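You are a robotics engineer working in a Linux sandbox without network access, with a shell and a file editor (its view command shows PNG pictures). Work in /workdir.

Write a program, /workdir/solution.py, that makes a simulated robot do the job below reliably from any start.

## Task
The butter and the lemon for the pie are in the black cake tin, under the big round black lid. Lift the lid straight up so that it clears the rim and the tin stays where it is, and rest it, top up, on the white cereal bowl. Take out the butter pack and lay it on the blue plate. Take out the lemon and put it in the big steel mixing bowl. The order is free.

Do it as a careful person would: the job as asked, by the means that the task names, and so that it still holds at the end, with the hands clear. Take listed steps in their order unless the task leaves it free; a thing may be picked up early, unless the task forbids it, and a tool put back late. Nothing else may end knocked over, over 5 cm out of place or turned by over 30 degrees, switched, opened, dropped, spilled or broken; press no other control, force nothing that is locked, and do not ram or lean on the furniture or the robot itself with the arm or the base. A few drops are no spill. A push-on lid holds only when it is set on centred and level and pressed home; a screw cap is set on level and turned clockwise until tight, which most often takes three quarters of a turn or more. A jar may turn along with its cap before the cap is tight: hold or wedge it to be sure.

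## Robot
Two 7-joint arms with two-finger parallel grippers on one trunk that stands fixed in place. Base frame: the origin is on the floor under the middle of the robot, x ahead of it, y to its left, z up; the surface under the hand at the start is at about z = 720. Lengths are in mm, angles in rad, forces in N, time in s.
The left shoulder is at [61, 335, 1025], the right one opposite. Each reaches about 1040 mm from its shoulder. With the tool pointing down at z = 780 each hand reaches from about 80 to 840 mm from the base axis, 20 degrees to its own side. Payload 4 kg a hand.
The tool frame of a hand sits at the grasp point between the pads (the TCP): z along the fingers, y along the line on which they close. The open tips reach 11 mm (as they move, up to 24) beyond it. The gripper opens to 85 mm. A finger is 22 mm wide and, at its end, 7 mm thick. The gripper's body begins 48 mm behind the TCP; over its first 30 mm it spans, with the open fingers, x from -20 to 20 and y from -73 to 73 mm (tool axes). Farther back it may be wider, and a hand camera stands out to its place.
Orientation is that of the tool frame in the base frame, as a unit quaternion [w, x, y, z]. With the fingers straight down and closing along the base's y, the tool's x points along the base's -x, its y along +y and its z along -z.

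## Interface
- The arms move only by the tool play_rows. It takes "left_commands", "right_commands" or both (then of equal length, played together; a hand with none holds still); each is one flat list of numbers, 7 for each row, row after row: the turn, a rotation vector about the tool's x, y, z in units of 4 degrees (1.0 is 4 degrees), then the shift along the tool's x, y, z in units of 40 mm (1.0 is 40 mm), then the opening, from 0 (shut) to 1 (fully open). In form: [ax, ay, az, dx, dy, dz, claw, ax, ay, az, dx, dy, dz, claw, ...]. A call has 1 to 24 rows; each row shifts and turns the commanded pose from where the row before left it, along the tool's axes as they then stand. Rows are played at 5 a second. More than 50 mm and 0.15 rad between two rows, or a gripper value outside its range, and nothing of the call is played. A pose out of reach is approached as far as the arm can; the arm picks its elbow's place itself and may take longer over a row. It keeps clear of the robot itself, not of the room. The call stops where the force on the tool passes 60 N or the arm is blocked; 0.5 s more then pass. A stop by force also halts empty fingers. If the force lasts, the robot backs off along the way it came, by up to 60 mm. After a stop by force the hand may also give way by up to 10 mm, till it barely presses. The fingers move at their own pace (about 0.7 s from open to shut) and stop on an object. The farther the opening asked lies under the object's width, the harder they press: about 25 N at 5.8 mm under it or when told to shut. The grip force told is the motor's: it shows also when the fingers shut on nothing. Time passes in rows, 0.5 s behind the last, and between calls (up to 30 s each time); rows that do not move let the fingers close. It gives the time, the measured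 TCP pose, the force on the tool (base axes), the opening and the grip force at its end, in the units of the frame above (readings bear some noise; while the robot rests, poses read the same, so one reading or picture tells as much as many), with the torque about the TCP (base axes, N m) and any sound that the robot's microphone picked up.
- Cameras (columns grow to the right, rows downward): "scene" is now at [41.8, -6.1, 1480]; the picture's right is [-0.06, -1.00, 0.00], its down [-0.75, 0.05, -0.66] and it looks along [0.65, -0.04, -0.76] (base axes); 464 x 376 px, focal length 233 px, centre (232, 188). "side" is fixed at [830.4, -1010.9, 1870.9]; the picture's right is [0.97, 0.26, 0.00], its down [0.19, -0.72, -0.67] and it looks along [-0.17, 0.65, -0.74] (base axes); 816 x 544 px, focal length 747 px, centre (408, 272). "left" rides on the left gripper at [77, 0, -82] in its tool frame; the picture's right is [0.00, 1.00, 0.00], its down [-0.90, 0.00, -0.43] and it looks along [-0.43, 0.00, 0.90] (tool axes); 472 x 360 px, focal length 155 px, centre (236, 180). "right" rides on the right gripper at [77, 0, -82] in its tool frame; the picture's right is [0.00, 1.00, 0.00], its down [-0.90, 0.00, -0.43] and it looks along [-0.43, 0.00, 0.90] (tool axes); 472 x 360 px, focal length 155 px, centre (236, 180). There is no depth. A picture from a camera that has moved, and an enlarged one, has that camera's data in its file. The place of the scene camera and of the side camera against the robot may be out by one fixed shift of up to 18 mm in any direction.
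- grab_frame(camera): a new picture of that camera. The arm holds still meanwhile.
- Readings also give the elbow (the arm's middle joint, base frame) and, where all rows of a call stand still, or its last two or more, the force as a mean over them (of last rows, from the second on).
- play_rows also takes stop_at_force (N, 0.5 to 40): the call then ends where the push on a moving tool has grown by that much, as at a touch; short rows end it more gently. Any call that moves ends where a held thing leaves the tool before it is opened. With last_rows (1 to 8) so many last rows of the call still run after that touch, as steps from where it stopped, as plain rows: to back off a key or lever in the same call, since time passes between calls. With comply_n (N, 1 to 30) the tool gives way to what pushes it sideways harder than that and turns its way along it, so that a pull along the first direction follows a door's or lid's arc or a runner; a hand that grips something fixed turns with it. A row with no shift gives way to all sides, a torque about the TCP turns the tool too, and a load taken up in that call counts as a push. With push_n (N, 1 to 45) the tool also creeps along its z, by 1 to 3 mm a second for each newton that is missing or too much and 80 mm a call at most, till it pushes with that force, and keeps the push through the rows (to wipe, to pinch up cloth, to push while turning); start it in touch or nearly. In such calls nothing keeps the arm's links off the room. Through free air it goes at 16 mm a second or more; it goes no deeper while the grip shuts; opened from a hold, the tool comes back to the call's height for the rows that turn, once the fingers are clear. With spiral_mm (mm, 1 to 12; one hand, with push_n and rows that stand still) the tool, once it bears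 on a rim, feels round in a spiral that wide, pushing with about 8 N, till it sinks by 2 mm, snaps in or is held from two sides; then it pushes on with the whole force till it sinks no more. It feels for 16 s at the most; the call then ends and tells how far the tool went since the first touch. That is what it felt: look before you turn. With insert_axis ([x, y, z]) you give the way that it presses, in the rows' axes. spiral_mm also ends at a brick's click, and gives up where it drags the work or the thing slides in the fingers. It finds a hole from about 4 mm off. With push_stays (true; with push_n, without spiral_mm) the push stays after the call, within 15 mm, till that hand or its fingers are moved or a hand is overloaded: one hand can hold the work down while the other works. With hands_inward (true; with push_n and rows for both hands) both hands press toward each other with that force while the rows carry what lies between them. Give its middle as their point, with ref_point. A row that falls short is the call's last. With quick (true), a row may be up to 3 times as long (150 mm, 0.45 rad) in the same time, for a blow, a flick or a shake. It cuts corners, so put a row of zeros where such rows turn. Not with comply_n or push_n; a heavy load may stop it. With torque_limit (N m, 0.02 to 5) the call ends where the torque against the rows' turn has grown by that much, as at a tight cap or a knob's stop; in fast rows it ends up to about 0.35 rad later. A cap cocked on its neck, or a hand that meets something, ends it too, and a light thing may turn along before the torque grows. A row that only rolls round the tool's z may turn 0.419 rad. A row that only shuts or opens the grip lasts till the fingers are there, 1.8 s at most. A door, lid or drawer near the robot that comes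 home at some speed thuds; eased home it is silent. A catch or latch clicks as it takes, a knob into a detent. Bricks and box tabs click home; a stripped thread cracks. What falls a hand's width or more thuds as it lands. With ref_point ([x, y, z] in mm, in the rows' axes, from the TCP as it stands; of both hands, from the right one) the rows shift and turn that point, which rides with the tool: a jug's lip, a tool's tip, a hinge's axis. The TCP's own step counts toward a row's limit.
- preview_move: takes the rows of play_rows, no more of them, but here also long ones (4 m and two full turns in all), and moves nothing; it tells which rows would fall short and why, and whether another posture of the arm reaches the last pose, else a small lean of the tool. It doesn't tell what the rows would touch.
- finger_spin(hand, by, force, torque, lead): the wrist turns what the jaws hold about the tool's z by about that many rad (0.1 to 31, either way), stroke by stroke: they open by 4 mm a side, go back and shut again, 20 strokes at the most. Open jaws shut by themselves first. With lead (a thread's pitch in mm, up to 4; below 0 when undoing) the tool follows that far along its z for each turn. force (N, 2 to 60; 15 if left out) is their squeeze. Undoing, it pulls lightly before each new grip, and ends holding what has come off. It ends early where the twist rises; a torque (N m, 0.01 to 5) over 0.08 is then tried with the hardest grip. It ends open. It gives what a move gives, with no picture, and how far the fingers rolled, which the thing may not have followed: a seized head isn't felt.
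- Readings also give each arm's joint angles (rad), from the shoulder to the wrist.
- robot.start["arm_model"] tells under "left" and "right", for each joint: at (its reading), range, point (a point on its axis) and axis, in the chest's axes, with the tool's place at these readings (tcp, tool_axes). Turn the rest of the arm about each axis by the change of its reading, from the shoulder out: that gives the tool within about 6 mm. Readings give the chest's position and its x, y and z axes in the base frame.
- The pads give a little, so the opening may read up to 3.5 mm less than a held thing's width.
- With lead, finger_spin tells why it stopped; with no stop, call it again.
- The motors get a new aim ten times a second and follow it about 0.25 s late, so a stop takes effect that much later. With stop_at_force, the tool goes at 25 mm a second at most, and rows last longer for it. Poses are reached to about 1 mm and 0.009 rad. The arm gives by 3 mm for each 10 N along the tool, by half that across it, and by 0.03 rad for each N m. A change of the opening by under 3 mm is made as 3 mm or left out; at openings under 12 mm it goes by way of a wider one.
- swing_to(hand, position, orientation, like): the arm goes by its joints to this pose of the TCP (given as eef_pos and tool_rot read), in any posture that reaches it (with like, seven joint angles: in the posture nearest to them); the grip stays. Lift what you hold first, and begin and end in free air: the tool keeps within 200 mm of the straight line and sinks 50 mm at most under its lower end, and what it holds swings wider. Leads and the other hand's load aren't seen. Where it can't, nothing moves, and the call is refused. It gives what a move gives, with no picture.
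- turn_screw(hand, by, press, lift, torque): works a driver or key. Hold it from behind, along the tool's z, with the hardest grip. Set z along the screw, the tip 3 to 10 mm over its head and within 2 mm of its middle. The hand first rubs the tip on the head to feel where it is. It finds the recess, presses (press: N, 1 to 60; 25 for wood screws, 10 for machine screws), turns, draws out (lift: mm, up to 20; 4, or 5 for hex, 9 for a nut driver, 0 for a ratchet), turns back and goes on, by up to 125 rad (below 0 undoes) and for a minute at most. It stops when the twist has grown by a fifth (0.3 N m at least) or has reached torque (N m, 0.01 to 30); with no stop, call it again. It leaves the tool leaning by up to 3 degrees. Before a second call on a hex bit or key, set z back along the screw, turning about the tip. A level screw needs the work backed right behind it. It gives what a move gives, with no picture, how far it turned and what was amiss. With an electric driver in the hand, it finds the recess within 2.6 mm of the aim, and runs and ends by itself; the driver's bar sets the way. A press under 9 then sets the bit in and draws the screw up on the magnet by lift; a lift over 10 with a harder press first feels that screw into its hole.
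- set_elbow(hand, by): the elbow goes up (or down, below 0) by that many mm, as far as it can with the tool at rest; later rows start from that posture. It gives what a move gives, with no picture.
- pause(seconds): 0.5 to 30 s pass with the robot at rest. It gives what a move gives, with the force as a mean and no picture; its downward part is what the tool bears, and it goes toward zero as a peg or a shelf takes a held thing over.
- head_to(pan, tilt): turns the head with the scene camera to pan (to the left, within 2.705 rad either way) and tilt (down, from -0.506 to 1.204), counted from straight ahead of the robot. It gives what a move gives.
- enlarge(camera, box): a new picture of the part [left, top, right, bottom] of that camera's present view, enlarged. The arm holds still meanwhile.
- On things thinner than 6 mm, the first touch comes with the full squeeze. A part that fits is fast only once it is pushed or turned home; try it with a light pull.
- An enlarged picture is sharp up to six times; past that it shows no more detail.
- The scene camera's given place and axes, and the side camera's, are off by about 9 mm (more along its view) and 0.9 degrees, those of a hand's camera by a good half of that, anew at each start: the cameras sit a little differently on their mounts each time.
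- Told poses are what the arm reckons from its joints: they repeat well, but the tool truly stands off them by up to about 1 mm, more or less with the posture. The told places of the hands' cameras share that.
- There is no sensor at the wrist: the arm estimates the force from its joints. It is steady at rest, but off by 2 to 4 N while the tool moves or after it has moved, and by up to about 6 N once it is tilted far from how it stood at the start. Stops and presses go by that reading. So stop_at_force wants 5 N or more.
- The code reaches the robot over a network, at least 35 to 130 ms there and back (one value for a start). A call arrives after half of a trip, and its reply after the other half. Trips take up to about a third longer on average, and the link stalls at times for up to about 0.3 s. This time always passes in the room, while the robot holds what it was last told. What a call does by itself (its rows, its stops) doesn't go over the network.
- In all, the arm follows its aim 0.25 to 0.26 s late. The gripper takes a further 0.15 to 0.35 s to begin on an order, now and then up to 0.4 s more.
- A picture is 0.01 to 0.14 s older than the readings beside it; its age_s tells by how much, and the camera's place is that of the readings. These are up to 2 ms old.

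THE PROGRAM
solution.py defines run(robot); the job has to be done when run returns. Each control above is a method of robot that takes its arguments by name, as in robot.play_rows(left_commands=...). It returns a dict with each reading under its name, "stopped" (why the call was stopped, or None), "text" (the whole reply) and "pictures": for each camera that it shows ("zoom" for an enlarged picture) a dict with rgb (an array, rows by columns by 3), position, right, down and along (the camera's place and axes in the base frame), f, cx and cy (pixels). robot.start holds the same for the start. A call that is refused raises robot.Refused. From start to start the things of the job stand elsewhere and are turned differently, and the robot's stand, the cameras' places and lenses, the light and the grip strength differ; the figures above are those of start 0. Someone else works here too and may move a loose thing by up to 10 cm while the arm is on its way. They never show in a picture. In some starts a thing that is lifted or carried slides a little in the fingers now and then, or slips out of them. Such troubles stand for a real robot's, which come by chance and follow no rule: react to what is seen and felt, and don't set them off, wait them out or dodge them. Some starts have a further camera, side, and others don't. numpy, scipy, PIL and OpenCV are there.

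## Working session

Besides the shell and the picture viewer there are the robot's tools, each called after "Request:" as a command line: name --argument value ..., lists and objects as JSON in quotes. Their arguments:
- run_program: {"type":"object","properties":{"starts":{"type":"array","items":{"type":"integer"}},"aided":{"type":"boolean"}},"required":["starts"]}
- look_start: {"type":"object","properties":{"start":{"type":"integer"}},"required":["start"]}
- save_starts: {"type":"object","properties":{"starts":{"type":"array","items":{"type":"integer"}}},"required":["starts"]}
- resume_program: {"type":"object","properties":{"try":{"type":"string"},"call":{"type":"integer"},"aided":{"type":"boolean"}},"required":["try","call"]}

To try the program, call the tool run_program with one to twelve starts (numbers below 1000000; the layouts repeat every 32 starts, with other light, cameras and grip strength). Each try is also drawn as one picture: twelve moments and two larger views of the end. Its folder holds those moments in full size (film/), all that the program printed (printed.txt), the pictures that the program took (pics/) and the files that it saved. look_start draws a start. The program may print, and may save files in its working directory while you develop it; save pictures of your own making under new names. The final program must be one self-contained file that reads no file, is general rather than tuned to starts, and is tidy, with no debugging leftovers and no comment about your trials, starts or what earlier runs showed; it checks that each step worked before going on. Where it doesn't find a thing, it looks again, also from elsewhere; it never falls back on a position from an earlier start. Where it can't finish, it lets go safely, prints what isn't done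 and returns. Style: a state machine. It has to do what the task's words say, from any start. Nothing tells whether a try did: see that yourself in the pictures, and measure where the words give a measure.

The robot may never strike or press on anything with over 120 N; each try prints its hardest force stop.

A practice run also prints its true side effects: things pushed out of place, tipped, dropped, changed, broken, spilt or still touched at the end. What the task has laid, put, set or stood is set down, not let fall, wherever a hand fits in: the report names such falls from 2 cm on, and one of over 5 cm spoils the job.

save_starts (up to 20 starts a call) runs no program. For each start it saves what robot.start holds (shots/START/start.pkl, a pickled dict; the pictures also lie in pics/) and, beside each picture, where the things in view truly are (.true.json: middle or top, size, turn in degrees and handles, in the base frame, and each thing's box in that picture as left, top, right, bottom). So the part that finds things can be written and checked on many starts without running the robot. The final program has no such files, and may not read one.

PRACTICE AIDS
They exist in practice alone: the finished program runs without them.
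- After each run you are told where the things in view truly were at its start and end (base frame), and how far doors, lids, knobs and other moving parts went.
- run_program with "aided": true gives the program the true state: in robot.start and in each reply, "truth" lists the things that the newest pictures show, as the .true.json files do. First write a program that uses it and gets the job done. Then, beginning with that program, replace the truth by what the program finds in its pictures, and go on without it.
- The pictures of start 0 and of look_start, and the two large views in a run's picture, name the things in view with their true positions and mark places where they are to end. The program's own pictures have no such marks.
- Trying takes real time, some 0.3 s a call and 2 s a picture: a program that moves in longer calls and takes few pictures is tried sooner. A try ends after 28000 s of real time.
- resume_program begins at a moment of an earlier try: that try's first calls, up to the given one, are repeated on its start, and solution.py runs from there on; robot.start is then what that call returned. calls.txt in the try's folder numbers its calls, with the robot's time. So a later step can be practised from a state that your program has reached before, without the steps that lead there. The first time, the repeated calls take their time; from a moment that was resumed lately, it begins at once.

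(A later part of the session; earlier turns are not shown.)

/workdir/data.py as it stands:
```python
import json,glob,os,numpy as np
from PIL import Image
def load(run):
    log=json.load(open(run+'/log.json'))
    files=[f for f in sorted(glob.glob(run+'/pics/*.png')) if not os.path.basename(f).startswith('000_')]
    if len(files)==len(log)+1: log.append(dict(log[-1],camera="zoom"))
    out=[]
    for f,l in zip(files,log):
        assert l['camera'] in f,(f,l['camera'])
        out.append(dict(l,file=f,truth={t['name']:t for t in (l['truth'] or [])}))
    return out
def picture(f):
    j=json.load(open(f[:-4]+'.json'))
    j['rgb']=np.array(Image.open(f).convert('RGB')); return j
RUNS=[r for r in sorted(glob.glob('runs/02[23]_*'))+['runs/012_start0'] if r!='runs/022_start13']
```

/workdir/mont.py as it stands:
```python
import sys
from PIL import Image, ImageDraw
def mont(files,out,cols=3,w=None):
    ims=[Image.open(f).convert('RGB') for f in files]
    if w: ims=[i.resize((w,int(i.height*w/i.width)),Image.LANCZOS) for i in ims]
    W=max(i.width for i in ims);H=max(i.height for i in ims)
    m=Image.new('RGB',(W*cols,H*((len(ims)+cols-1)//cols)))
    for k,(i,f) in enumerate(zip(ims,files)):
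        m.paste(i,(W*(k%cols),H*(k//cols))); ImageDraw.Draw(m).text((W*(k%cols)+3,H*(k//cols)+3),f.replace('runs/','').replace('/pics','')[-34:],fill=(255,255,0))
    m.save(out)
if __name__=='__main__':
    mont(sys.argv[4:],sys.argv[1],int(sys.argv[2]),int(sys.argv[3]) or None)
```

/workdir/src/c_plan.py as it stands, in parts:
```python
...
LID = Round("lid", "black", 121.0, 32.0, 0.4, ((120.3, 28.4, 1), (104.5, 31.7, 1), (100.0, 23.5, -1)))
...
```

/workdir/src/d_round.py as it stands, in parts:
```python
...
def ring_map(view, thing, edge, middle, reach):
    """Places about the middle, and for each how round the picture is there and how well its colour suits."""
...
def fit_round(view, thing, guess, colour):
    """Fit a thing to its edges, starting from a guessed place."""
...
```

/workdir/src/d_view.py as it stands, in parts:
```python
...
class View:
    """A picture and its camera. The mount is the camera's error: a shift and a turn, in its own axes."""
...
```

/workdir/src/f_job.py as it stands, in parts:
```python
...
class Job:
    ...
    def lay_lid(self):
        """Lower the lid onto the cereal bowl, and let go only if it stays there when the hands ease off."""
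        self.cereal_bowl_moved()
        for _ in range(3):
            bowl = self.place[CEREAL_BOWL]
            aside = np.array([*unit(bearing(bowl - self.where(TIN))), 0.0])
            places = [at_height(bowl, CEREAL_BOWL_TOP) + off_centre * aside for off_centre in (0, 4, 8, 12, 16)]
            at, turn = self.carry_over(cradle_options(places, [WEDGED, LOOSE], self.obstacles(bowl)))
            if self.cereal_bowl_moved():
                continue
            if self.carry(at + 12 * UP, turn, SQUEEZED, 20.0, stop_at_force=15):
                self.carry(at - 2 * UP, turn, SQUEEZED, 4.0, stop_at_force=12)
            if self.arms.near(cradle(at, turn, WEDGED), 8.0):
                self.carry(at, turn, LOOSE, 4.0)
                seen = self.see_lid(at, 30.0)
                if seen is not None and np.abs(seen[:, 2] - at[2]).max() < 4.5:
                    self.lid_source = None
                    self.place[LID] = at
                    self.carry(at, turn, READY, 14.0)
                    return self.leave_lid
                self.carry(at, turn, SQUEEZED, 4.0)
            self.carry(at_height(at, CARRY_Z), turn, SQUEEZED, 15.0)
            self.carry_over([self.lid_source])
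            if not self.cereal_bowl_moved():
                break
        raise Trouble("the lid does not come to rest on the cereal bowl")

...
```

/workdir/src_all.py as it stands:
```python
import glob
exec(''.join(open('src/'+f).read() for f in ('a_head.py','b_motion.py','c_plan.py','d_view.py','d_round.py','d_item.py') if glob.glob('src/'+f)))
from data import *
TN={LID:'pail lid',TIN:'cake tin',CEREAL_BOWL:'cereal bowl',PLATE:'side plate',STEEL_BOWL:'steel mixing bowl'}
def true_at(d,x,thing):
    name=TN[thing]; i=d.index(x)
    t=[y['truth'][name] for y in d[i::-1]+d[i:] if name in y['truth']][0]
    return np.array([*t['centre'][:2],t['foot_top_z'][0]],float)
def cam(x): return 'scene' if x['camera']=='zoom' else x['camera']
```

View /workdir/runs/032_start56/film.png

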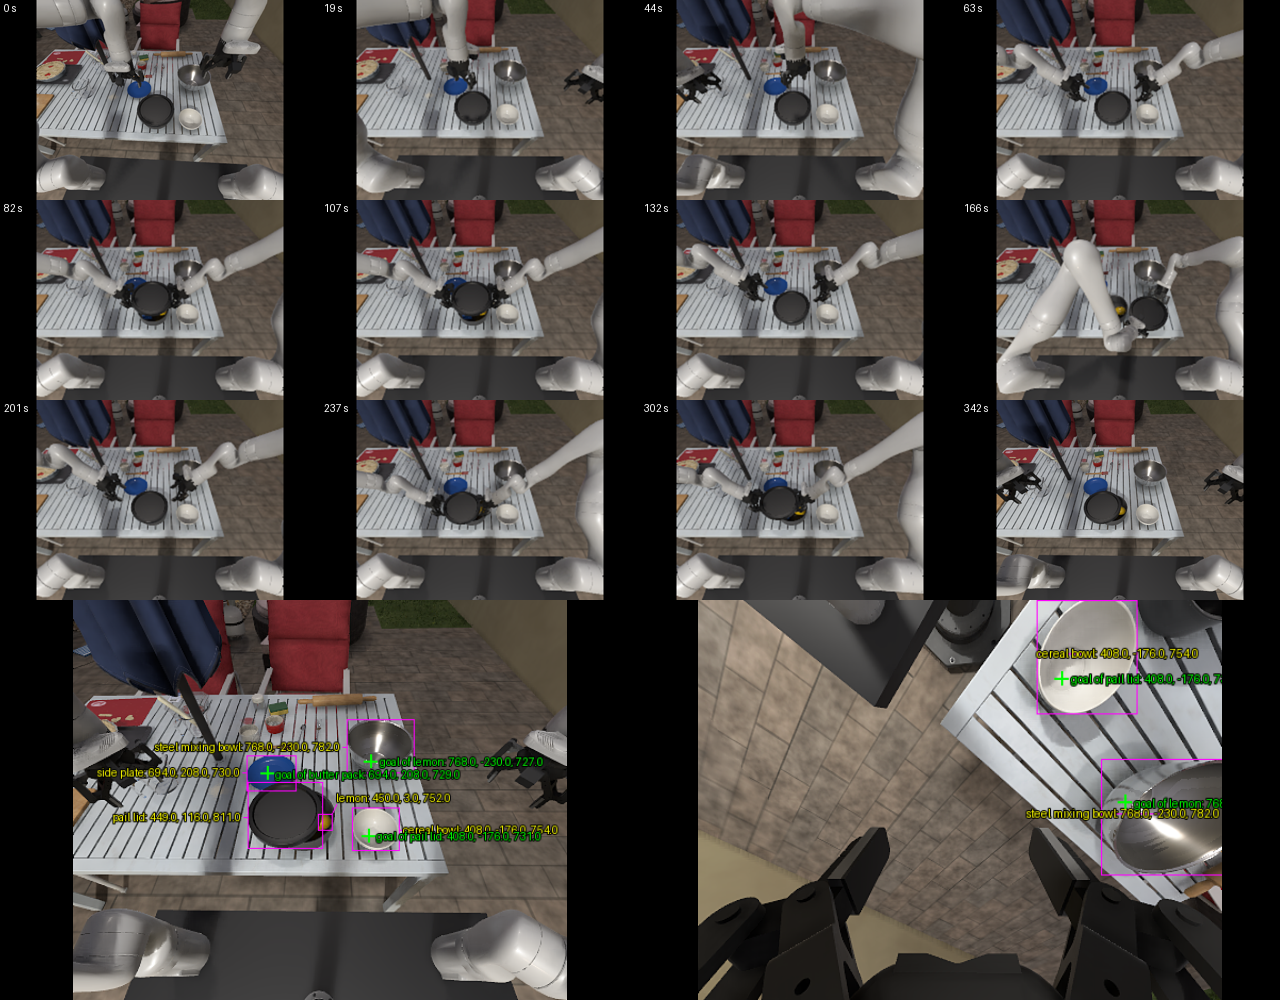

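```bash
cd /workdir && f(){ sed 's/np.float64//g; s/stopped in row/STOP/; s/: the force on the tool changed.*//; s/stop_at_force/saf/; s/, 85.[0-9], 0.[0-9])/)/g' $1 | cut -c1-190; }; f runs/032_start43/dev.txt | sed -n '/^take_lid/,/^seek_item/p' | grep -v '^   find \(scene\|left lid (\|right lid (\)\|^see_lid\|^feasible' | head -50; echo; f runs/032_start35/dev.txt | sed -n '/^take_lid/,$p' | grep -v '^   find scene \(plate\|steel\)\|^feasible\|follow True\|^see_lid\|^   find \(left\|right\) lid (' | uniq -c | head -60 | cut -c5-; ls runs/032_start56/pics/*.png | xargs -n1 basename | head -36 | tr '\n' ' '
```

```text
take_lid t=60
   -> see_lid [[451.9, 101.2, 794.5], [452.0, 101.0, 795.4]]
   follow True {'saf': 12} [('left', [452.4, 244.7, 823.5], [0.5, -0.4, -1.0], [-0.1, 1.0, 1.5]), ('right', [451.1, -42.6, 824.2], [-0.8, 0.3, -0.3], [-2.2, -2.3, 0.0])] None
   -> see_lid [[451.8, 100.8, 794.5], [451.7, 100.1, 794.7]]
   follow True {'saf': 12} [('left', [451.9, 213.9, 787.0], [0.2, 0.5, -0.1], [-1.0, 1.0, 0.6]), ('right', [451.8, -12.7, 786.9], [0.1, -0.1, -0.2], [-0.2, -1.7, 0.8])] None
   -> see_lid [[453.4, 101.7, 889.9], [452.7, 101.3, 889.8]]
lay_lid t=85
carry_over t=85
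   -> feasible False
   -> feasible True
   -> carry_over (array([ 429.76535293, -128.97937284,  788.        ]), (1.0995574287564276))
   follow True {'saf': 15} [('left', [340.2, -83.8, 783.9], [-3.1, 1.1, -0.6], [-6.3, 4.7, 2.0]), ('right', [520.2, -175.1, 785.3], [4.0, -2.1, 0.8], [6.0, -6.1, -0.1])] None
   follow True {'saf': 12} [('left', [340.1, -84.3, 771.9], [-3.2, 0.6, 1.4], [-8.4, 6.1, 6.6]), ('right', [520.3, -175.1, 772.1], [4.1, -2.1, 1.6], [4.2, -5.8, 1.3])] None
   -> see_lid [[430.3, -127.8, 788.2], [431.9, -128.5, 787.2]]
leave_lid t=106
   -> see_lid [[430.1, -128.0, 788.2], [431.4, -128.2, 787.4]]
   follow False {} [('left', [337.6, 269.8, 1021.1], [-12.4, -130.2, -38.9], [-0.5, 0.3, 1.3]), ('right', [404.8, -362.3, 1023.1], [54.8, 57.7, -36.9], [1.3, -2.2, 0.5])] None
   follow False {} [('left', [336.6, 270.7, 1021.3], [-13.4, -129.3, -38.7], [0.3, 0.8, 0.9])] None
swing t=115
seek_item t=127
take_lid t=249
   -> see_lid [[431.6, -128.2, 787.1], [431.9, -129.3, 787.7]]
   follow True {'saf': 12} [('left', [423.4, 15.2, 816.5], [-0.8, 0.2, -0.4], [0.7, 0.4, 1.3], 83.2, 0.0), ('right', [438.0, -273.5, 817.0], [-1.3, -0.9, 0.1], [-1.0, -1.3, -0.4], 84.8, 0.1)
   -> see_lid [[431.4, -128.7, 787.6], [431.5, -130.3, 787.4]]
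   follow False {'saf': 12} [('left', [428.2, -2.0, 801.4], [2.7, 14.6, 21.4], [-1.4, 1.6, 2.7], 84.0, 0.4), ('right', [437.3, -254.9, 796.0], [-0.1, -12.6, 16.0], [-0.4, -2.3, -1.3], 84.8, 
let_go t=268
survey t=269
   shows scene lemon True
   shows scene butter True
take_lid t=275
   -> see_lid [[432.0, -130.9, 787.5], [432.3, -132.0, 788.1]]
   follow True {'saf': 12} [('left', [424.3, 11.5, 816.8], [-0.3, -0.9, -0.5], [-0.1, 1.4, 2.4], 83.2, 0.1), ('right', [439.1, -275.1, 817.4], [-0.6, 0.2, 0.1], [0.3, -3.4, 0.8], 84.8, 0.1)]
   -> see_lid [[431.9, -131.2, 787.6], [432.2, -132.6, 787.7]]
   follow False {'saf': 12} [('left', [428.6, -7.2, 799.2], [2.5, 11.8, 19.1], [-2.4, 1.8, 2.4], 84.0, 0.2), ('right', [438.1, -254.6, 793.3], [0.2, -9.9, 13.2], [-0.7, -2.8, -1.5], 84.8, 0.
let_go t=294
survey t=295
   shows scene lemon True
   shows scene butter True
take_lid t=300
   -> see_lid [[406.7, -128.8, 789.4], [408.2, -127.9, 787.6]]
   follow True {'saf': 12} [('left', [278.9, -62.7, 817.7], [-0.3, 0.3, -0.3], [-0.3, 2.9, 1.2], 83.2, 0.1), ('right', [535.3, -194.2, 818.2], [-0.5, -0.5, 0.2], [-2.2, -2.7, -0.3], 84.8, 0.
   -> see_lid [[407.0, -129.1, 790.0], [408.5, -128.5, 787.4]]
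   follow True {'saf': 12} [('left', [307.9, -77.8, 780.9], [0.9, -0.3, -0.3], [-1.8, 3.1, 1.4], 83.2, 0.0), ('right', [507.9, -180.0, 781.0], [-0.5, 0.1, -0.2], [-1.7, -2.7, 3.0], 84.8, 0.1
   -> see_lid [[406.9, -133.6, 889.9], [408.0, -133.6, 888.1]]
lay_lid t=331
carry_over t=331
   -> feasible True
   follow True {} [('left', [316.5, -83.2, 873.1], [-4.8, 1.5, -1.4], [-10.3, 6.7, -0.3], 84.0, 1.9), ('right', [498.1, -176.2, 875.4], [4.0, -3.4, 0.9], [7.6, -6.8, -0.6], 85.6, 1.2)] None
   -> carry_over (array([ 407.71260812, -128.76031197,  788.        ]), (1.0995574287564276))
   follow True {'saf': 15} [('left', [316.2, -83.8, 783.5], [-5.1, 0.9, -1.0], [-8.7, 7.0, 1.2], 84.0, 2.4), ('right', [498.4, -176.0, 785.4], [4.3, -3.2, 0.9], [5.8, -6.3, 0.7], 85.6, 1.2)]

  1 take_lid t=59
  1    -> see_lid [[350.2, 148.5, 795.1], [350.9, 148.9, 794.6]]
  1    -> see_lid [[350.6, 148.7, 795.0], [350.4, 148.9, 795.0]]
  1    -> see_lid [[351.4, 146.9, 889.8], [351.4, 147.5, 890.0]]
  1 lay_lid t=84
  1    find scene cereal bowl ([284.6, -203.8, 720.0], 0.1, 0.83)
  1 carry_over t=84
 24    -> feasible False
  1 let_go t=84
  1    -> see_lid [[351.4, 146.8, 889.9], [351.4, 147.5, 889.9]]
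  1 return_lid t=89
  1 carry_over t=89
  1    -> feasible True
  1    -> carry_over (array([350.51063768, 148.81889848, 795.01044247]), (0.0))
  1 survey t=100
  1    find scene lid ([352.7, 149.3, 795.0], 1.4, 0.88)
  1    find scene cereal bowl ([285.7, -203.7, 720.0], -7.3, 0.93)
  1    find scene cake tin None
  1 take_lid t=106
  1    -> see_lid [[352.3, 149.6, 795.2], [352.8, 149.6, 794.6]]
  1    -> see_lid [[352.4, 149.8, 795.1], [352.0, 150.1, 794.9]]
  1    -> see_lid [[353.5, 148.5, 889.5], [353.5, 149.2, 889.7]]
  1 lay_lid t=132
  1    find scene cereal bowl ([284.7, -203.7, 720.0], 0.2, 0.83)
  1 carry_over t=132
 24    -> feasible False
  1 let_go t=132
  1    -> see_lid [[353.6, 148.5, 889.5], [353.5, 149.2, 889.6]]
  1 return_lid t=136
  1 carry_over t=136
  1    -> feasible True
  1    -> carry_over (array([352.18736386, 149.94853781, 794.98136887]), (0.0))
  1 survey t=148
  1    find scene lid ([353.1, 150.1, 795.0], 1.6, 0.87)
  1    find scene cereal bowl ([285.7, -203.8, 720.0], -6.7, 0.91)
  1    find scene cake tin None
  1 take_lid t=154
  1    -> see_lid [[352.7, 150.5, 795.1], [353.2, 150.4, 794.7]]
  1    -> see_lid [[352.9, 150.7, 795.2], [352.5, 150.8, 794.8]]
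  1    -> see_lid [[354.9, 149.2, 890.1], [355.0, 149.8, 890.4]]
  1 lay_lid t=179
  1    find scene cereal bowl ([284.7, -203.6, 720.0], -0.8, 0.85)
  1 carry_over t=179
  1    -> feasible False
  1    -> feasible True
  1    -> carry_over (array([ 285.7074593 , -203.77807513,  788.        ]), (0.0))
  1    find scene cereal bowl None
  1    -> see_lid [[286.8, -205.5, 788.3], [286.3, -204.9, 788.6]]
  1 leave_lid t=198
  1    -> see_lid [[286.8, -205.6, 788.3], [286.4, -205.1, 788.5]]
  1 seek_item t=205
  1    find right cake tin ([351.1, 148.8, 720.0], -1.3, 0.94)
  1    item right lemon ([347.2, 95.5, 752.5], 90, (86.0, 58.0, 57.0))
  1    item right butter ([350.8, 189.6, 744.0], 2, (100.0, 62.0, 40.0))
  1 take_item t=211
  1    find right cake tin ([350.8, 148.9, 720.0], -0.4, 0.82)
  1    item right lemon ([346.7, 96.0, 752.5], 87, (86.0, 58.0, 57.0))
  1 put_item t=224
  1    find right steel bowl None
  1    find right steel bowl ([860.5, -117.2, 720.0], -0.4, 0.67)
000_left.png 000_right.png 000_scene.png 000_side.png 004_scene.png 005_zoom.png 010_left.png 014_left.png 018_left.png 021_left.png 028_right.png 032_right.png 035_right.png 039_right.png 042_right.png 045_zoom.png 046_zoom.png 047_zoom.png 048_zoom.png 052_left.png 053_right.png 057_left.png 058_right.png 065_left.png 067_right.png 068_zoom.png 072_zoom.png 078_left.png 079_right.png 086_zoom.png 089_left.png 090_right.png 101_zoom.png 105_left.png 106_right.png 110_left.png xargs: basename: terminated by signal 13
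```

```bash
cd /workdir && for r in 43 35; do grep -A9 '^survey t=[23]' runs/032_start$r/dev.txt | sed 's/np.float64//g' | cut -c1-150 | head -11; done; cat > t_dbg.py <<'EOF'
from src_all import *
import pickle
from mont import mont
r='runs/032_start56'; M=pickle.load(open(r+'/mounts.pkl','rb'))
v=View('right',picture(r+'/pics/079_right.png'),M['right']); at=np.array([409.2,-176.7,788.])
maps=[ring_map(v,LID,e,at,30) for e in LID.edges]
print([round(m[1].max(),2) for m in maps],maps[0][2].max(),v.white)
s=fit_round(v,LID,at,1); print(s.at,s.lift,s.score)
z=lambda r:[f for f in sorted(glob.glob(r+'/pics/*_zoom.png'))]
a=z('runs/032_start43'); b=z('runs/032_start35')
print([os.path.basename(f)[:3] for f in a],[os.path.basename(f)[:3] for f in b])
mont([r+'/pics/078_left.png',r+'/pics/079_right.png',a[-3],b[-3]],'v/a.png',2,560)
EOF
python3 t_dbg.py
```

```text
survey t=249
   find scene lid ([427.9, -127.8, 795.0], -3.8, 0.85)
   find scene plate ([710.2, 150.0, 720.0], -2.2, 0.82)
   find scene steel bowl ([809.1, -142.2, 720.0], 2.1, 0.82)
   find scene cereal bowl ([406.2, 85.8, 720.0], 46.5, 0.58)
   find scene cake tin None
   shows scene lemon True
   shows scene butter True
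take_lid t=249
see_lid t=256
--
survey t=332
   find scene lid ([284.7, -205.3, 795.0], -1.2, 0.91)
   find scene plate ([598.2, 291.3, 720.0], -1.3, 0.86)
   find scene steel bowl ([865.3, -120.3, 720.0], 3.5, 0.81)
   find scene cereal bowl ([323.9, 135.1, 720.0], -38.5, 0.58)
   find scene cake tin None
   shows scene lemon True
   shows scene butter True
take_lid t=332
see_lid t=338
--
[np.float64(0.33), np.float64(0.38), np.float64(0.58)] 0.7278651818683552 144.33333
[ 409.01657022 -176.37941609  788.        ] 0.42622369475179767 0.2963268
['006', '046', '047', '048', '049', '069', '074', '174', '175', '176', '190', '191', '192', '207', '208', '209', '227', '230'] ['006', '046', '047', '048', '049', '069', '096', '115', '141', '160', '163', '193', '206', '260', '261', '262', '279', '283', '288', '302', '303', '304', '321', '324', '330', '344', '345', '346']
```

View /workdir/v/a.png

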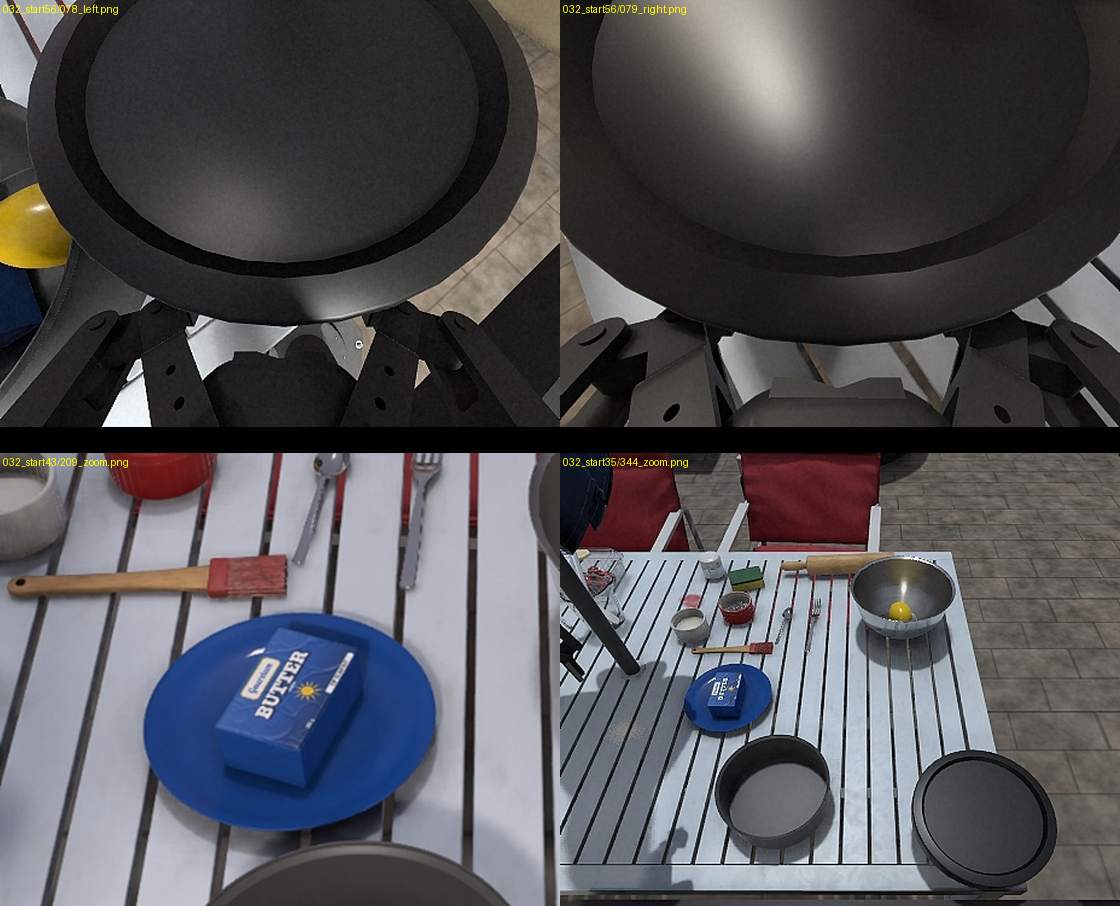

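```bash
cd /workdir && f(){ sed 's/np.float64//g; s/stopped in row/STOP/; s/: the force on the tool changed.*//; s/stop_at_force/saf/; s/, 8[345].[0-9], 0.[0-9])/)/g' $1 | cut -c1-200; }; f runs/032_start43/dev.txt | sed -n '/^lay_lid t=331/,$p' | tail -n +7 | grep -v '^   find scene\|^feasible' | head -20; echo ------; f runs/032_start56/dev.txt | sed -n '/^take_lid t=2[0-9][0-9]/,$p' | grep -v '^   find scene \(plate\|steel\|cereal\|cake\)\|feasible\|^see_lid\|carry_over\|^   find \(left\|right\) lid (' | tail -42; grep -n preview runs/032_start35/calls.txt | head -3; grep -c preview runs/032_start35/calls.txt
```

```text
   -> carry_over (array([ 407.71260812, -128.76031197,  788.        ]), (1.0995574287564276))
   follow True {'saf': 15} [('left', [316.2, -83.8, 783.5], [-5.1, 0.9, -1.0], [-8.7, 7.0, 1.2], 84.0, 2.4), ('right', [498.4, -176.0, 785.4], [4.3, -3.2, 0.9], [5.8, -6.3, 0.7], 85.6, 1.2)] None
   follow True {'saf': 12} [('left', [315.7, -84.5, 771.7], [-5.6, 0.2, 1.2], [-9.5, 6.4, 5.2], 84.8, 2.7), ('right', [498.1, -175.3, 772.4], [4.0, -2.5, 1.9], [3.6, -6.6, 2.2], 85.6, 1.4)] None
see_lid t=341
   find left lid ([410.3, -132.8, 788.0], 2.1, 0.82)
   find right lid ([409.8, -131.2, 788.0], -0.9, 0.83)
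   -> see_lid [[407.7, -131.2, 790.1], [408.7, -130.6, 787.1]]
leave_lid t=346
see_lid t=346
   find left lid ([409.3, -132.3, 788.0], 1.9, 0.9)
   find right lid ([409.5, -130.9, 788.0], -0.7, 0.85)
   -> see_lid [[407.3, -131.2, 789.9], [408.8, -130.6, 787.3]]
------
take_lid t=219
   -> see_lid [[444.7, 119.3, 794.9], [445.0, 119.6, 795.1]]
   follow True {'saf': 12} [('left', [444.7, 263.7, 824.1], [-0.1, 0.2, -0.4], [1.2, -1.7, 1.3]), ('right', [445.0, -24.2, 824.3], [0.2, 0.3, -0.2], [2.1, -1.7, 1.5])] None
   -> see_lid [[444.7, 119.4, 795.0], [445.0, 120.2, 795.4]]
   follow True {'saf': 12} [('left', [444.9, 232.7, 787.2], [0.1, -0.1, -0.5], [2.3, 0.4, 0.8]), ('right', [445.1, 6.6, 787.8], [0.3, -0.2, 0.1], [3.0, -2.1, 1.2])] None
   -> see_lid [[446.5, 118.9, 888.6], [446.6, 119.7, 889.6]]
lay_lid t=244
   follow True {'saf': 15} [('left', [384.1, -79.6, 783.5], [-0.3, 3.6, -1.0], [1.6, 5.6, 2.0]), ('right', [435.8, -274.6, 784.5], [1.2, -4.0, 0.0], [4.6, -9.2, 0.4])] None
   follow False {'saf': 12} [('left', [384.1, -80.4, 780.9], [-0.3, 2.8, 10.4], [0.6, 2.7, 3.8]), ('right', [436.5, -275.3, 778.2], [1.9, -4.7, 7.7], [3.6, -4.7, -0.4])] STOP 5 (left hand)
let_go t=262
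   -> see_lid [[448.5, 117.7, 889.0], [448.7, 118.6, 890.1]]
return_lid t=264
   follow True {} [('left', [448.5, 219.0, 874.5], [3.7, 2.2, 0.0], [1.0, 9.1, 1.4]), ('right', [447.1, 17.8, 873.1], [2.3, -5.0, -1.4], [3.0, -12.0, -1.8], 85.6, 1.3)] None
   follow True {'saf': 20} [('left', [448.5, 219.1, 835.5], [3.7, 2.3, 0.3], [1.2, 9.2, 1.5]), ('right', [447.1, 18.0, 834.3], [2.3, -4.8, -0.9], [2.6, -11.8, -0.2])] None
   follow True {'saf': 20} [('left', [446.6, 230.3, 813.3], [1.8, -2.5, 0.1], [1.5, 0.4, 1.5]), ('right', [445.7, 7.0, 812.7], [0.9, 0.2, -0.5], [3.7, -1.8, -0.2])] None
   follow True {'saf': 20} [('left', [446.2, 230.2, 787.8], [1.4, -2.6, 0.1], [0.9, -0.4, 1.2]), ('right', [445.9, 6.5, 787.4], [1.1, -0.3, -0.3], [2.8, -2.1, 0.3])] None
   follow True {'saf': 20} [('left', [446.7, 261.4, 824.7], [1.9, -2.4, -0.0], [1.7, -1.3, 0.7]), ('right', [445.6, -23.5, 824.8], [0.8, 0.7, 0.1], [1.7, -2.7, 0.0])] None
survey t=275
   find scene lid ([445.8, 127.5, 795.0], -1.4, 0.81)
take_lid t=280
   -> see_lid [[446.2, 127.4, 795.1], [446.5, 128.2, 795.2]]
   follow True {'saf': 12} [('left', [446.5, 271.9, 824.7], [0.1, 0.1, 0.0], [1.9, 0.3, 1.2]), ('right', [446.8, -15.0, 824.8], [0.4, 1.2, 0.1], [2.6, -1.0, 1.9])] None
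   -> see_lid [[446.1, 127.8, 794.8], [446.3, 128.8, 795.5]]
   follow True {'saf': 12} [('left', [445.9, 241.0, 788.1], [-0.3, -0.3, 0.5], [2.1, -1.5, 2.9]), ('right', [446.2, 15.2, 787.6], [-0.0, -0.1, -0.0], [4.2, -1.9, 1.2])] None
   -> see_lid [[447.6, 127.7, 889.6], [447.8, 128.7, 890.6]]
lay_lid t=305
   follow True {'saf': 15} [('left', [393.6, -77.8, 786.4], [-0.5, 3.3, 1.9], [2.0, 5.5, 1.6]), ('right', [426.3, -276.4, 784.7], [1.8, -3.7, 0.2], [2.7, -7.6, 0.9])] None
   follow False {'saf': 12} [('left', [393.2, -78.1, 781.1], [-0.9, 3.0, 10.6], [1.5, -0.7, 2.3]), ('right', [426.6, -276.5, 773.9], [2.1, -3.8, 3.4], [3.3, -3.1, -0.7])] STOP 6 (left hand)
let_go t=323
   -> see_lid [[449.4, 127.4, 889.4], [449.3, 128.2, 890.2]]
return_lid t=325
   follow True {} [('left', [448.3, 228.6, 874.3], [2.1, 3.3, -0.2], [1.9, 7.1, 1.6]), ('right', [448.4, 27.4, 873.8], [2.2, -3.9, -0.7], [3.9, -10.1, -0.2])] None
   follow True {'saf': 20} [('left', [448.2, 228.9, 835.1], [2.0, 3.6, -0.0], [0.6, 4.2, 0.5]), ('right', [448.0, 27.4, 834.3], [1.8, -3.9, -0.8], [3.8, -9.2, 0.8])] None
   follow True {'saf': 20} [('left', [447.1, 240.7, 812.6], [0.9, -0.6, -0.5], [2.0, -1.9, 1.4]), ('right', [447.4, 15.0, 812.3], [1.2, -0.3, -0.8], [3.6, -2.5, 1.1])] None
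   follow True {'saf': 20} [('left', [446.7, 241.4, 787.4], [0.5, 0.1, -0.2], [0.9, -1.4, 0.6]), ('right', [446.7, 14.6, 787.2], [0.5, -0.7, -0.4], [2.2, -1.4, 0.1])] None
   follow True {'saf': 20} [('left', [447.5, 272.0, 824.4], [1.3, -0.3, -0.2], [2.1, -0.4, 0.0]), ('right', [446.4, -16.1, 824.8], [0.2, -0.4, 0.2], [2.6, -1.3, -0.9])] None
survey t=336
   find scene lid ([448.9, 115.2, 795.0], -1.5, 0.8)
57:57 85.4 s preview_move
58:58 85.5 s preview_move
59:59 85.7 s preview_move
29
```

```bash
cd /workdir && ls && cat build.sh && wc -l src/*.py && cat src/a_head.py src/b_motion.py
```

```text
__pycache__
build.sh
data.py
ex.py
lay.py
lib.py
mont.py
mounts.pkl
pics
runs
shots
solution.py
src
src_all.py
start0
t_cal.py
t_dbg.py
t_geo.py
t_geo2.py
t_item.py
t_part.py
t_plan.py
t_plan2.py
t_plan3.py
t_prof.py
t_round.py
t_score.py
v
#!/bin/sh
cd /workdir
cat src/a_head.py src/b_motion.py src/c_plan.py src/d_view.py src/d_round.py src/d_item.py src/e_eyes.py src/f_job.py > solution.py
[ "$1" = dev ] && cat src/z_dev.py >> solution.py
python3 -m py_compile solution.py && wc -l solution.py
   47 src/a_head.py
  178 src/b_motion.py
  241 src/c_plan.py
   68 src/d_item.py
  118 src/d_round.py
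   41 src/d_truth.py
   52 src/d_view.py
   44 src/e_eyes.py
  223 src/e_job0.py
  428 src/f_job.py
   46 src/z_dev.py
 1486 total
"""Lift the lid off the cake tin onto the cereal bowl, then put the lemon into the steel
bowl and the butter on the blue plate.

The lid is carried by both hands, cradled on their open fingers. The head camera finds
things roughly; the hand cameras, calibrated against the lid, measure them.
Lengths are in mm and angles in rad, in the base frame. A hand pose is the vector
[x, y, z, yaw, lean_x, lean_y]: the yaw of the camera's side of the hand, and the
direction and angle by which the fingers lean from straight down.
"""
import itertools
from collections import Counter, namedtuple

import cv2
import numpy as np
from scipy import ndimage, signal
from scipy.optimize import least_squares
from scipy.spatial.transform import Rotation

HANDS = ("left", "right")
UP = np.array([0.0, 0.0, 1.0])
TABLE = 720.0
TRAVEL_Z = 920.0            # a hand and its load pass over everything at this height
deg = np.radians


class Trouble(Exception):
    """A step did not work out."""


def unit(angle):
    return np.array([np.cos(angle), np.sin(angle)])


def bearing(vector):
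    return np.arctan2(vector[1], vector[0])


def distance(a, b):
    """Horizontal distance."""
    return float(np.hypot(a[0] - b[0], a[1] - b[1]))


def at_height(point, z):
    """The point or pose, moved straight up or down to a height."""
    return np.array([*point[:2], z, *point[3:]])


# ---------------------------------------------------------------- poses and motion

SHOULDER = {"left": np.array([60.0, 330.0, 1025.0]), "right": np.array([60.0, -330.0, 1025.0])}
WRIST_TO_TCP = 309.5
ARM_SPAN = (280.0, 731.0)                               # shoulder to wrist
MIDDLE_YAW = {"left": deg(320), "right": deg(40)}       # the middle of the last joint's range
YAW_SPAN = deg(125)
FULL_GAP = 85.0
PARK = {"left": np.array([350.0, 400.0, 1060.0, deg(230), 0.0, 0.0]),
        "right": np.array([350.0, -420.0, 1060.0, deg(130), 0.0, 0.0])}


def axes(pose):
    """The tool's axes, as columns."""
    c, s = unit(pose[3])
    upright = np.array([[c, s, 0.0], [s, -c, 0.0], [0.0, 0.0, -1.0]])
    return Rotation.from_rotvec([pose[5], -pose[4], 0.0]).as_matrix() @ upright


def hand_yaw(hand, yaw):
    """The same direction, counted within the hand's own range."""
    return MIDDLE_YAW[hand] + (yaw - MIDDLE_YAW[hand] + np.pi) % (2 * np.pi) - np.pi


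def pose_from_axes(hand, position, tool):
    z = tool[:, 2]
    lean = unit(bearing(z)) * np.arccos(np.clip(-z[2], -1, 1))
    upright = Rotation.from_rotvec([-lean[1], lean[0], 0.0]).as_matrix() @ tool
    return np.array([*position, hand_yaw(hand, bearing(upright[:, 0])), *lean])


def pose_with(point, in_tool, yaw, lean):
    """The pose that brings a point of the tool frame to a point of the room."""
    pose = np.array([0.0, 0.0, 0.0, yaw, *lean])
    pose[:3] = point - axes(pose) @ in_tool
    return pose


def raised(pose, by):
    return pose + np.array([0, 0, by, 0, 0, 0])


def arm_stretch(hand, pose):
    return np.linalg.norm(pose[:3] - WRIST_TO_TCP * axes(pose)[:, 2] - SHOULDER[hand])


def reach_margin(hand, pose):
    """How far the wrist stays within the arm's span; negative if the pose is out of reach."""
    if abs(pose[3] - MIDDLE_YAW[hand]) > YAW_SPAN:
        return -100.0
    stretch = arm_stretch(hand, pose)
    return min(stretch - ARM_SPAN[0], ARM_SPAN[1] - stretch)


def within_reach(hand, pose):
    """The pose, drawn toward the shoulder if it lies too far out."""
    pose = pose.copy()
    while arm_stretch(hand, pose) > ARM_SPAN[1]:
        pose[:2] += 2.0 * unit(bearing(SHOULDER[hand] - pose[:3]))
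    return pose


def eased(rows):
    """Fractions of a way that starts and ends gently; no step is over 1.5 / rows."""
    u = np.linspace(0, 1, max(int(np.ceil(rows)), 1) + 1)
    return 3 * u ** 2 - 2 * u ** 3


class Arms:
    """Moves the hands and keeps the newest readings."""

    def __init__(self, robot):
        self.robot = robot
        self.now = robot.start
        self.opening = {hand: min(self.gap(hand), FULL_GAP) for hand in HANDS}
        self.aim = {hand: self.pose(hand) for hand in HANDS}        # as last commanded

    def pose(self, hand):
        w, x, y, z = self.now[hand + "_tool_rot"]
        return pose_from_axes(hand, self.now[hand + "_eef_pos"], Rotation.from_quat([x, y, z, w]).as_matrix())

    def gap(self, hand):
        return self.now[hand + "_finger_gap"]

    def squeeze(self, hand):
        return self.now[hand + "_finger_force"]

    def near(self, goals, tolerance=5.0):
        errors = [self.pose(hand) - goal for hand, goal in goals.items()]
        return all(np.linalg.norm(e[:3]) < tolerance and np.abs(e[3:]).max() < tolerance / 100 for e in errors)

    def pause(self, seconds):
        self.now = self.robot.pause(seconds=seconds)

    def commands(self, paths):
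        commands = {hand + "_commands": [] for hand in paths}
        for hand, path in paths.items():
            for a, b in zip(path, path[1:]):
                turn = Rotation.from_matrix(axes(a).T @ axes(b)).as_rotvec() / deg(4)
                shift = axes(a).T @ (b[:3] - a[:3]) / 40
                commands[hand + "_commands"] += [*turn.tolist(), *shift.tolist(), self.opening[hand] / FULL_GAP]
        return commands

    def feasible(self, paths):
        """Whether the arms can follow the paths."""
        if any(reach_margin(hand, pose) < 0 for hand, path in paths.items() for pose in path[1:]):
            return False
        sparse = {hand: [path[round(k)] for k in np.linspace(0, len(path) - 1, min(len(path), 25))]
                  for hand, path in paths.items()}
        return "fall short" not in self.robot.preview_move(**self.commands(sparse))["text"]

    def follow(self, paths, **options):
        """Play paths of equal length, each from its first pose on. True if they were played to their ends."""
        count = len(next(iter(paths.values()))) - 1
        for rows in np.array_split(np.arange(count), -(-count // 24)):
            part = {hand: path[rows[0]:rows[-1] + 2] for hand, path in paths.items()}
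            self.now = self.robot.play_rows(**self.commands(part), **options)
            self.aim.update({hand: path[-1] for hand, path in part.items()})
            if self.now["stopped"] or not self.near({hand: self.aim[hand] for hand in paths}, 9.0):
                self.aim.update({hand: self.pose(hand) for hand in paths})
                return False
        return True

    def attempt(self, goals, step=45.0, **options):
        """Move the hands straight to their goals, by at most a step for each row. True if they got there."""
        starts = {hand: self.pose(hand) for hand in goals}
        ways = {hand: goals[hand] - starts[hand] for hand in goals}
        rows = max(max(np.linalg.norm(way[:3]) / step, (abs(way[3]) + np.hypot(*way[4:])) / 0.14)
                   for way in ways.values())
        paths = {hand: [starts[hand] + s * ways[hand] for s in eased(1.5 * rows)] for hand in goals}
        return self.follow(paths, **options) and self.near(goals)

    def move(self, goals, step=45.0):
        """Move the hands through free air. A high hand that falls short gets there in another posture."""
        if self.attempt(goals, step):
            return
        for hand, goal in goals.items():
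            if not self.now["stopped"] and not self.attempt({hand: goal}, step) and not self.now["stopped"]:
                if min(goal[2], self.pose(hand)[2]) > TRAVEL_Z - 10:
                    self.swing(hand, goal)
        if self.now["stopped"] or not self.near(goals):
            raise Trouble("a hand did not get to its place: %s" % (self.now["stopped"] or "out of reach"))

    def swing(self, hand, goal):
        x, y, z, w = Rotation.from_matrix(axes(goal)).as_quat().tolist()
        self.now = self.robot.swing_to(hand=hand, position=goal[:3].tolist(), orientation=[w, x, y, z],
                                       like=list(self.robot.start[hand + "_joint angles"]))
        self.aim[hand] = self.pose(hand)

    def feel(self, goals, step=20.0):
        """Move the hands where they might touch something, and stop if they do."""
        self.attempt(goals, step, stop_at_force=12)
        if not self.near(goals, 6.0):
            raise Trouble("a hand met something on its way: %s" % (self.now["stopped"] or "out of reach"))

    def rise(self, hands):
        """Bring those of the hands that are low straight up to the travelling height."""
        goals = {hand: within_reach(hand, at_height(self.pose(hand), TRAVEL_Z))
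                 for hand in hands if self.pose(hand)[2] < TRAVEL_Z - 10}
        if goals:
            self.move(goals, step=35.0)

    def park(self, hands=HANDS):
        """Take empty hands out of the way, open and with their wrists bent the usual way."""
        self.rise(hands)
        self.opening.update(dict.fromkeys(hands, FULL_GAP))
        goals = {hand: PARK[hand] for hand in hands if not self.near({hand: PARK[hand]})}
        if goals:
            self.move(goals)
        for hand in hands:
            if self.now[hand + "_joint angles"][5] * self.robot.start[hand + "_joint angles"][5] < 0:
                self.swing(hand, PARK[hand])

    def set_gap(self, hand, gap):
        self.opening[hand] = float(np.clip(gap, 0, FULL_GAP))
        self.follow({hand: [self.pose(hand)] * 2})
```

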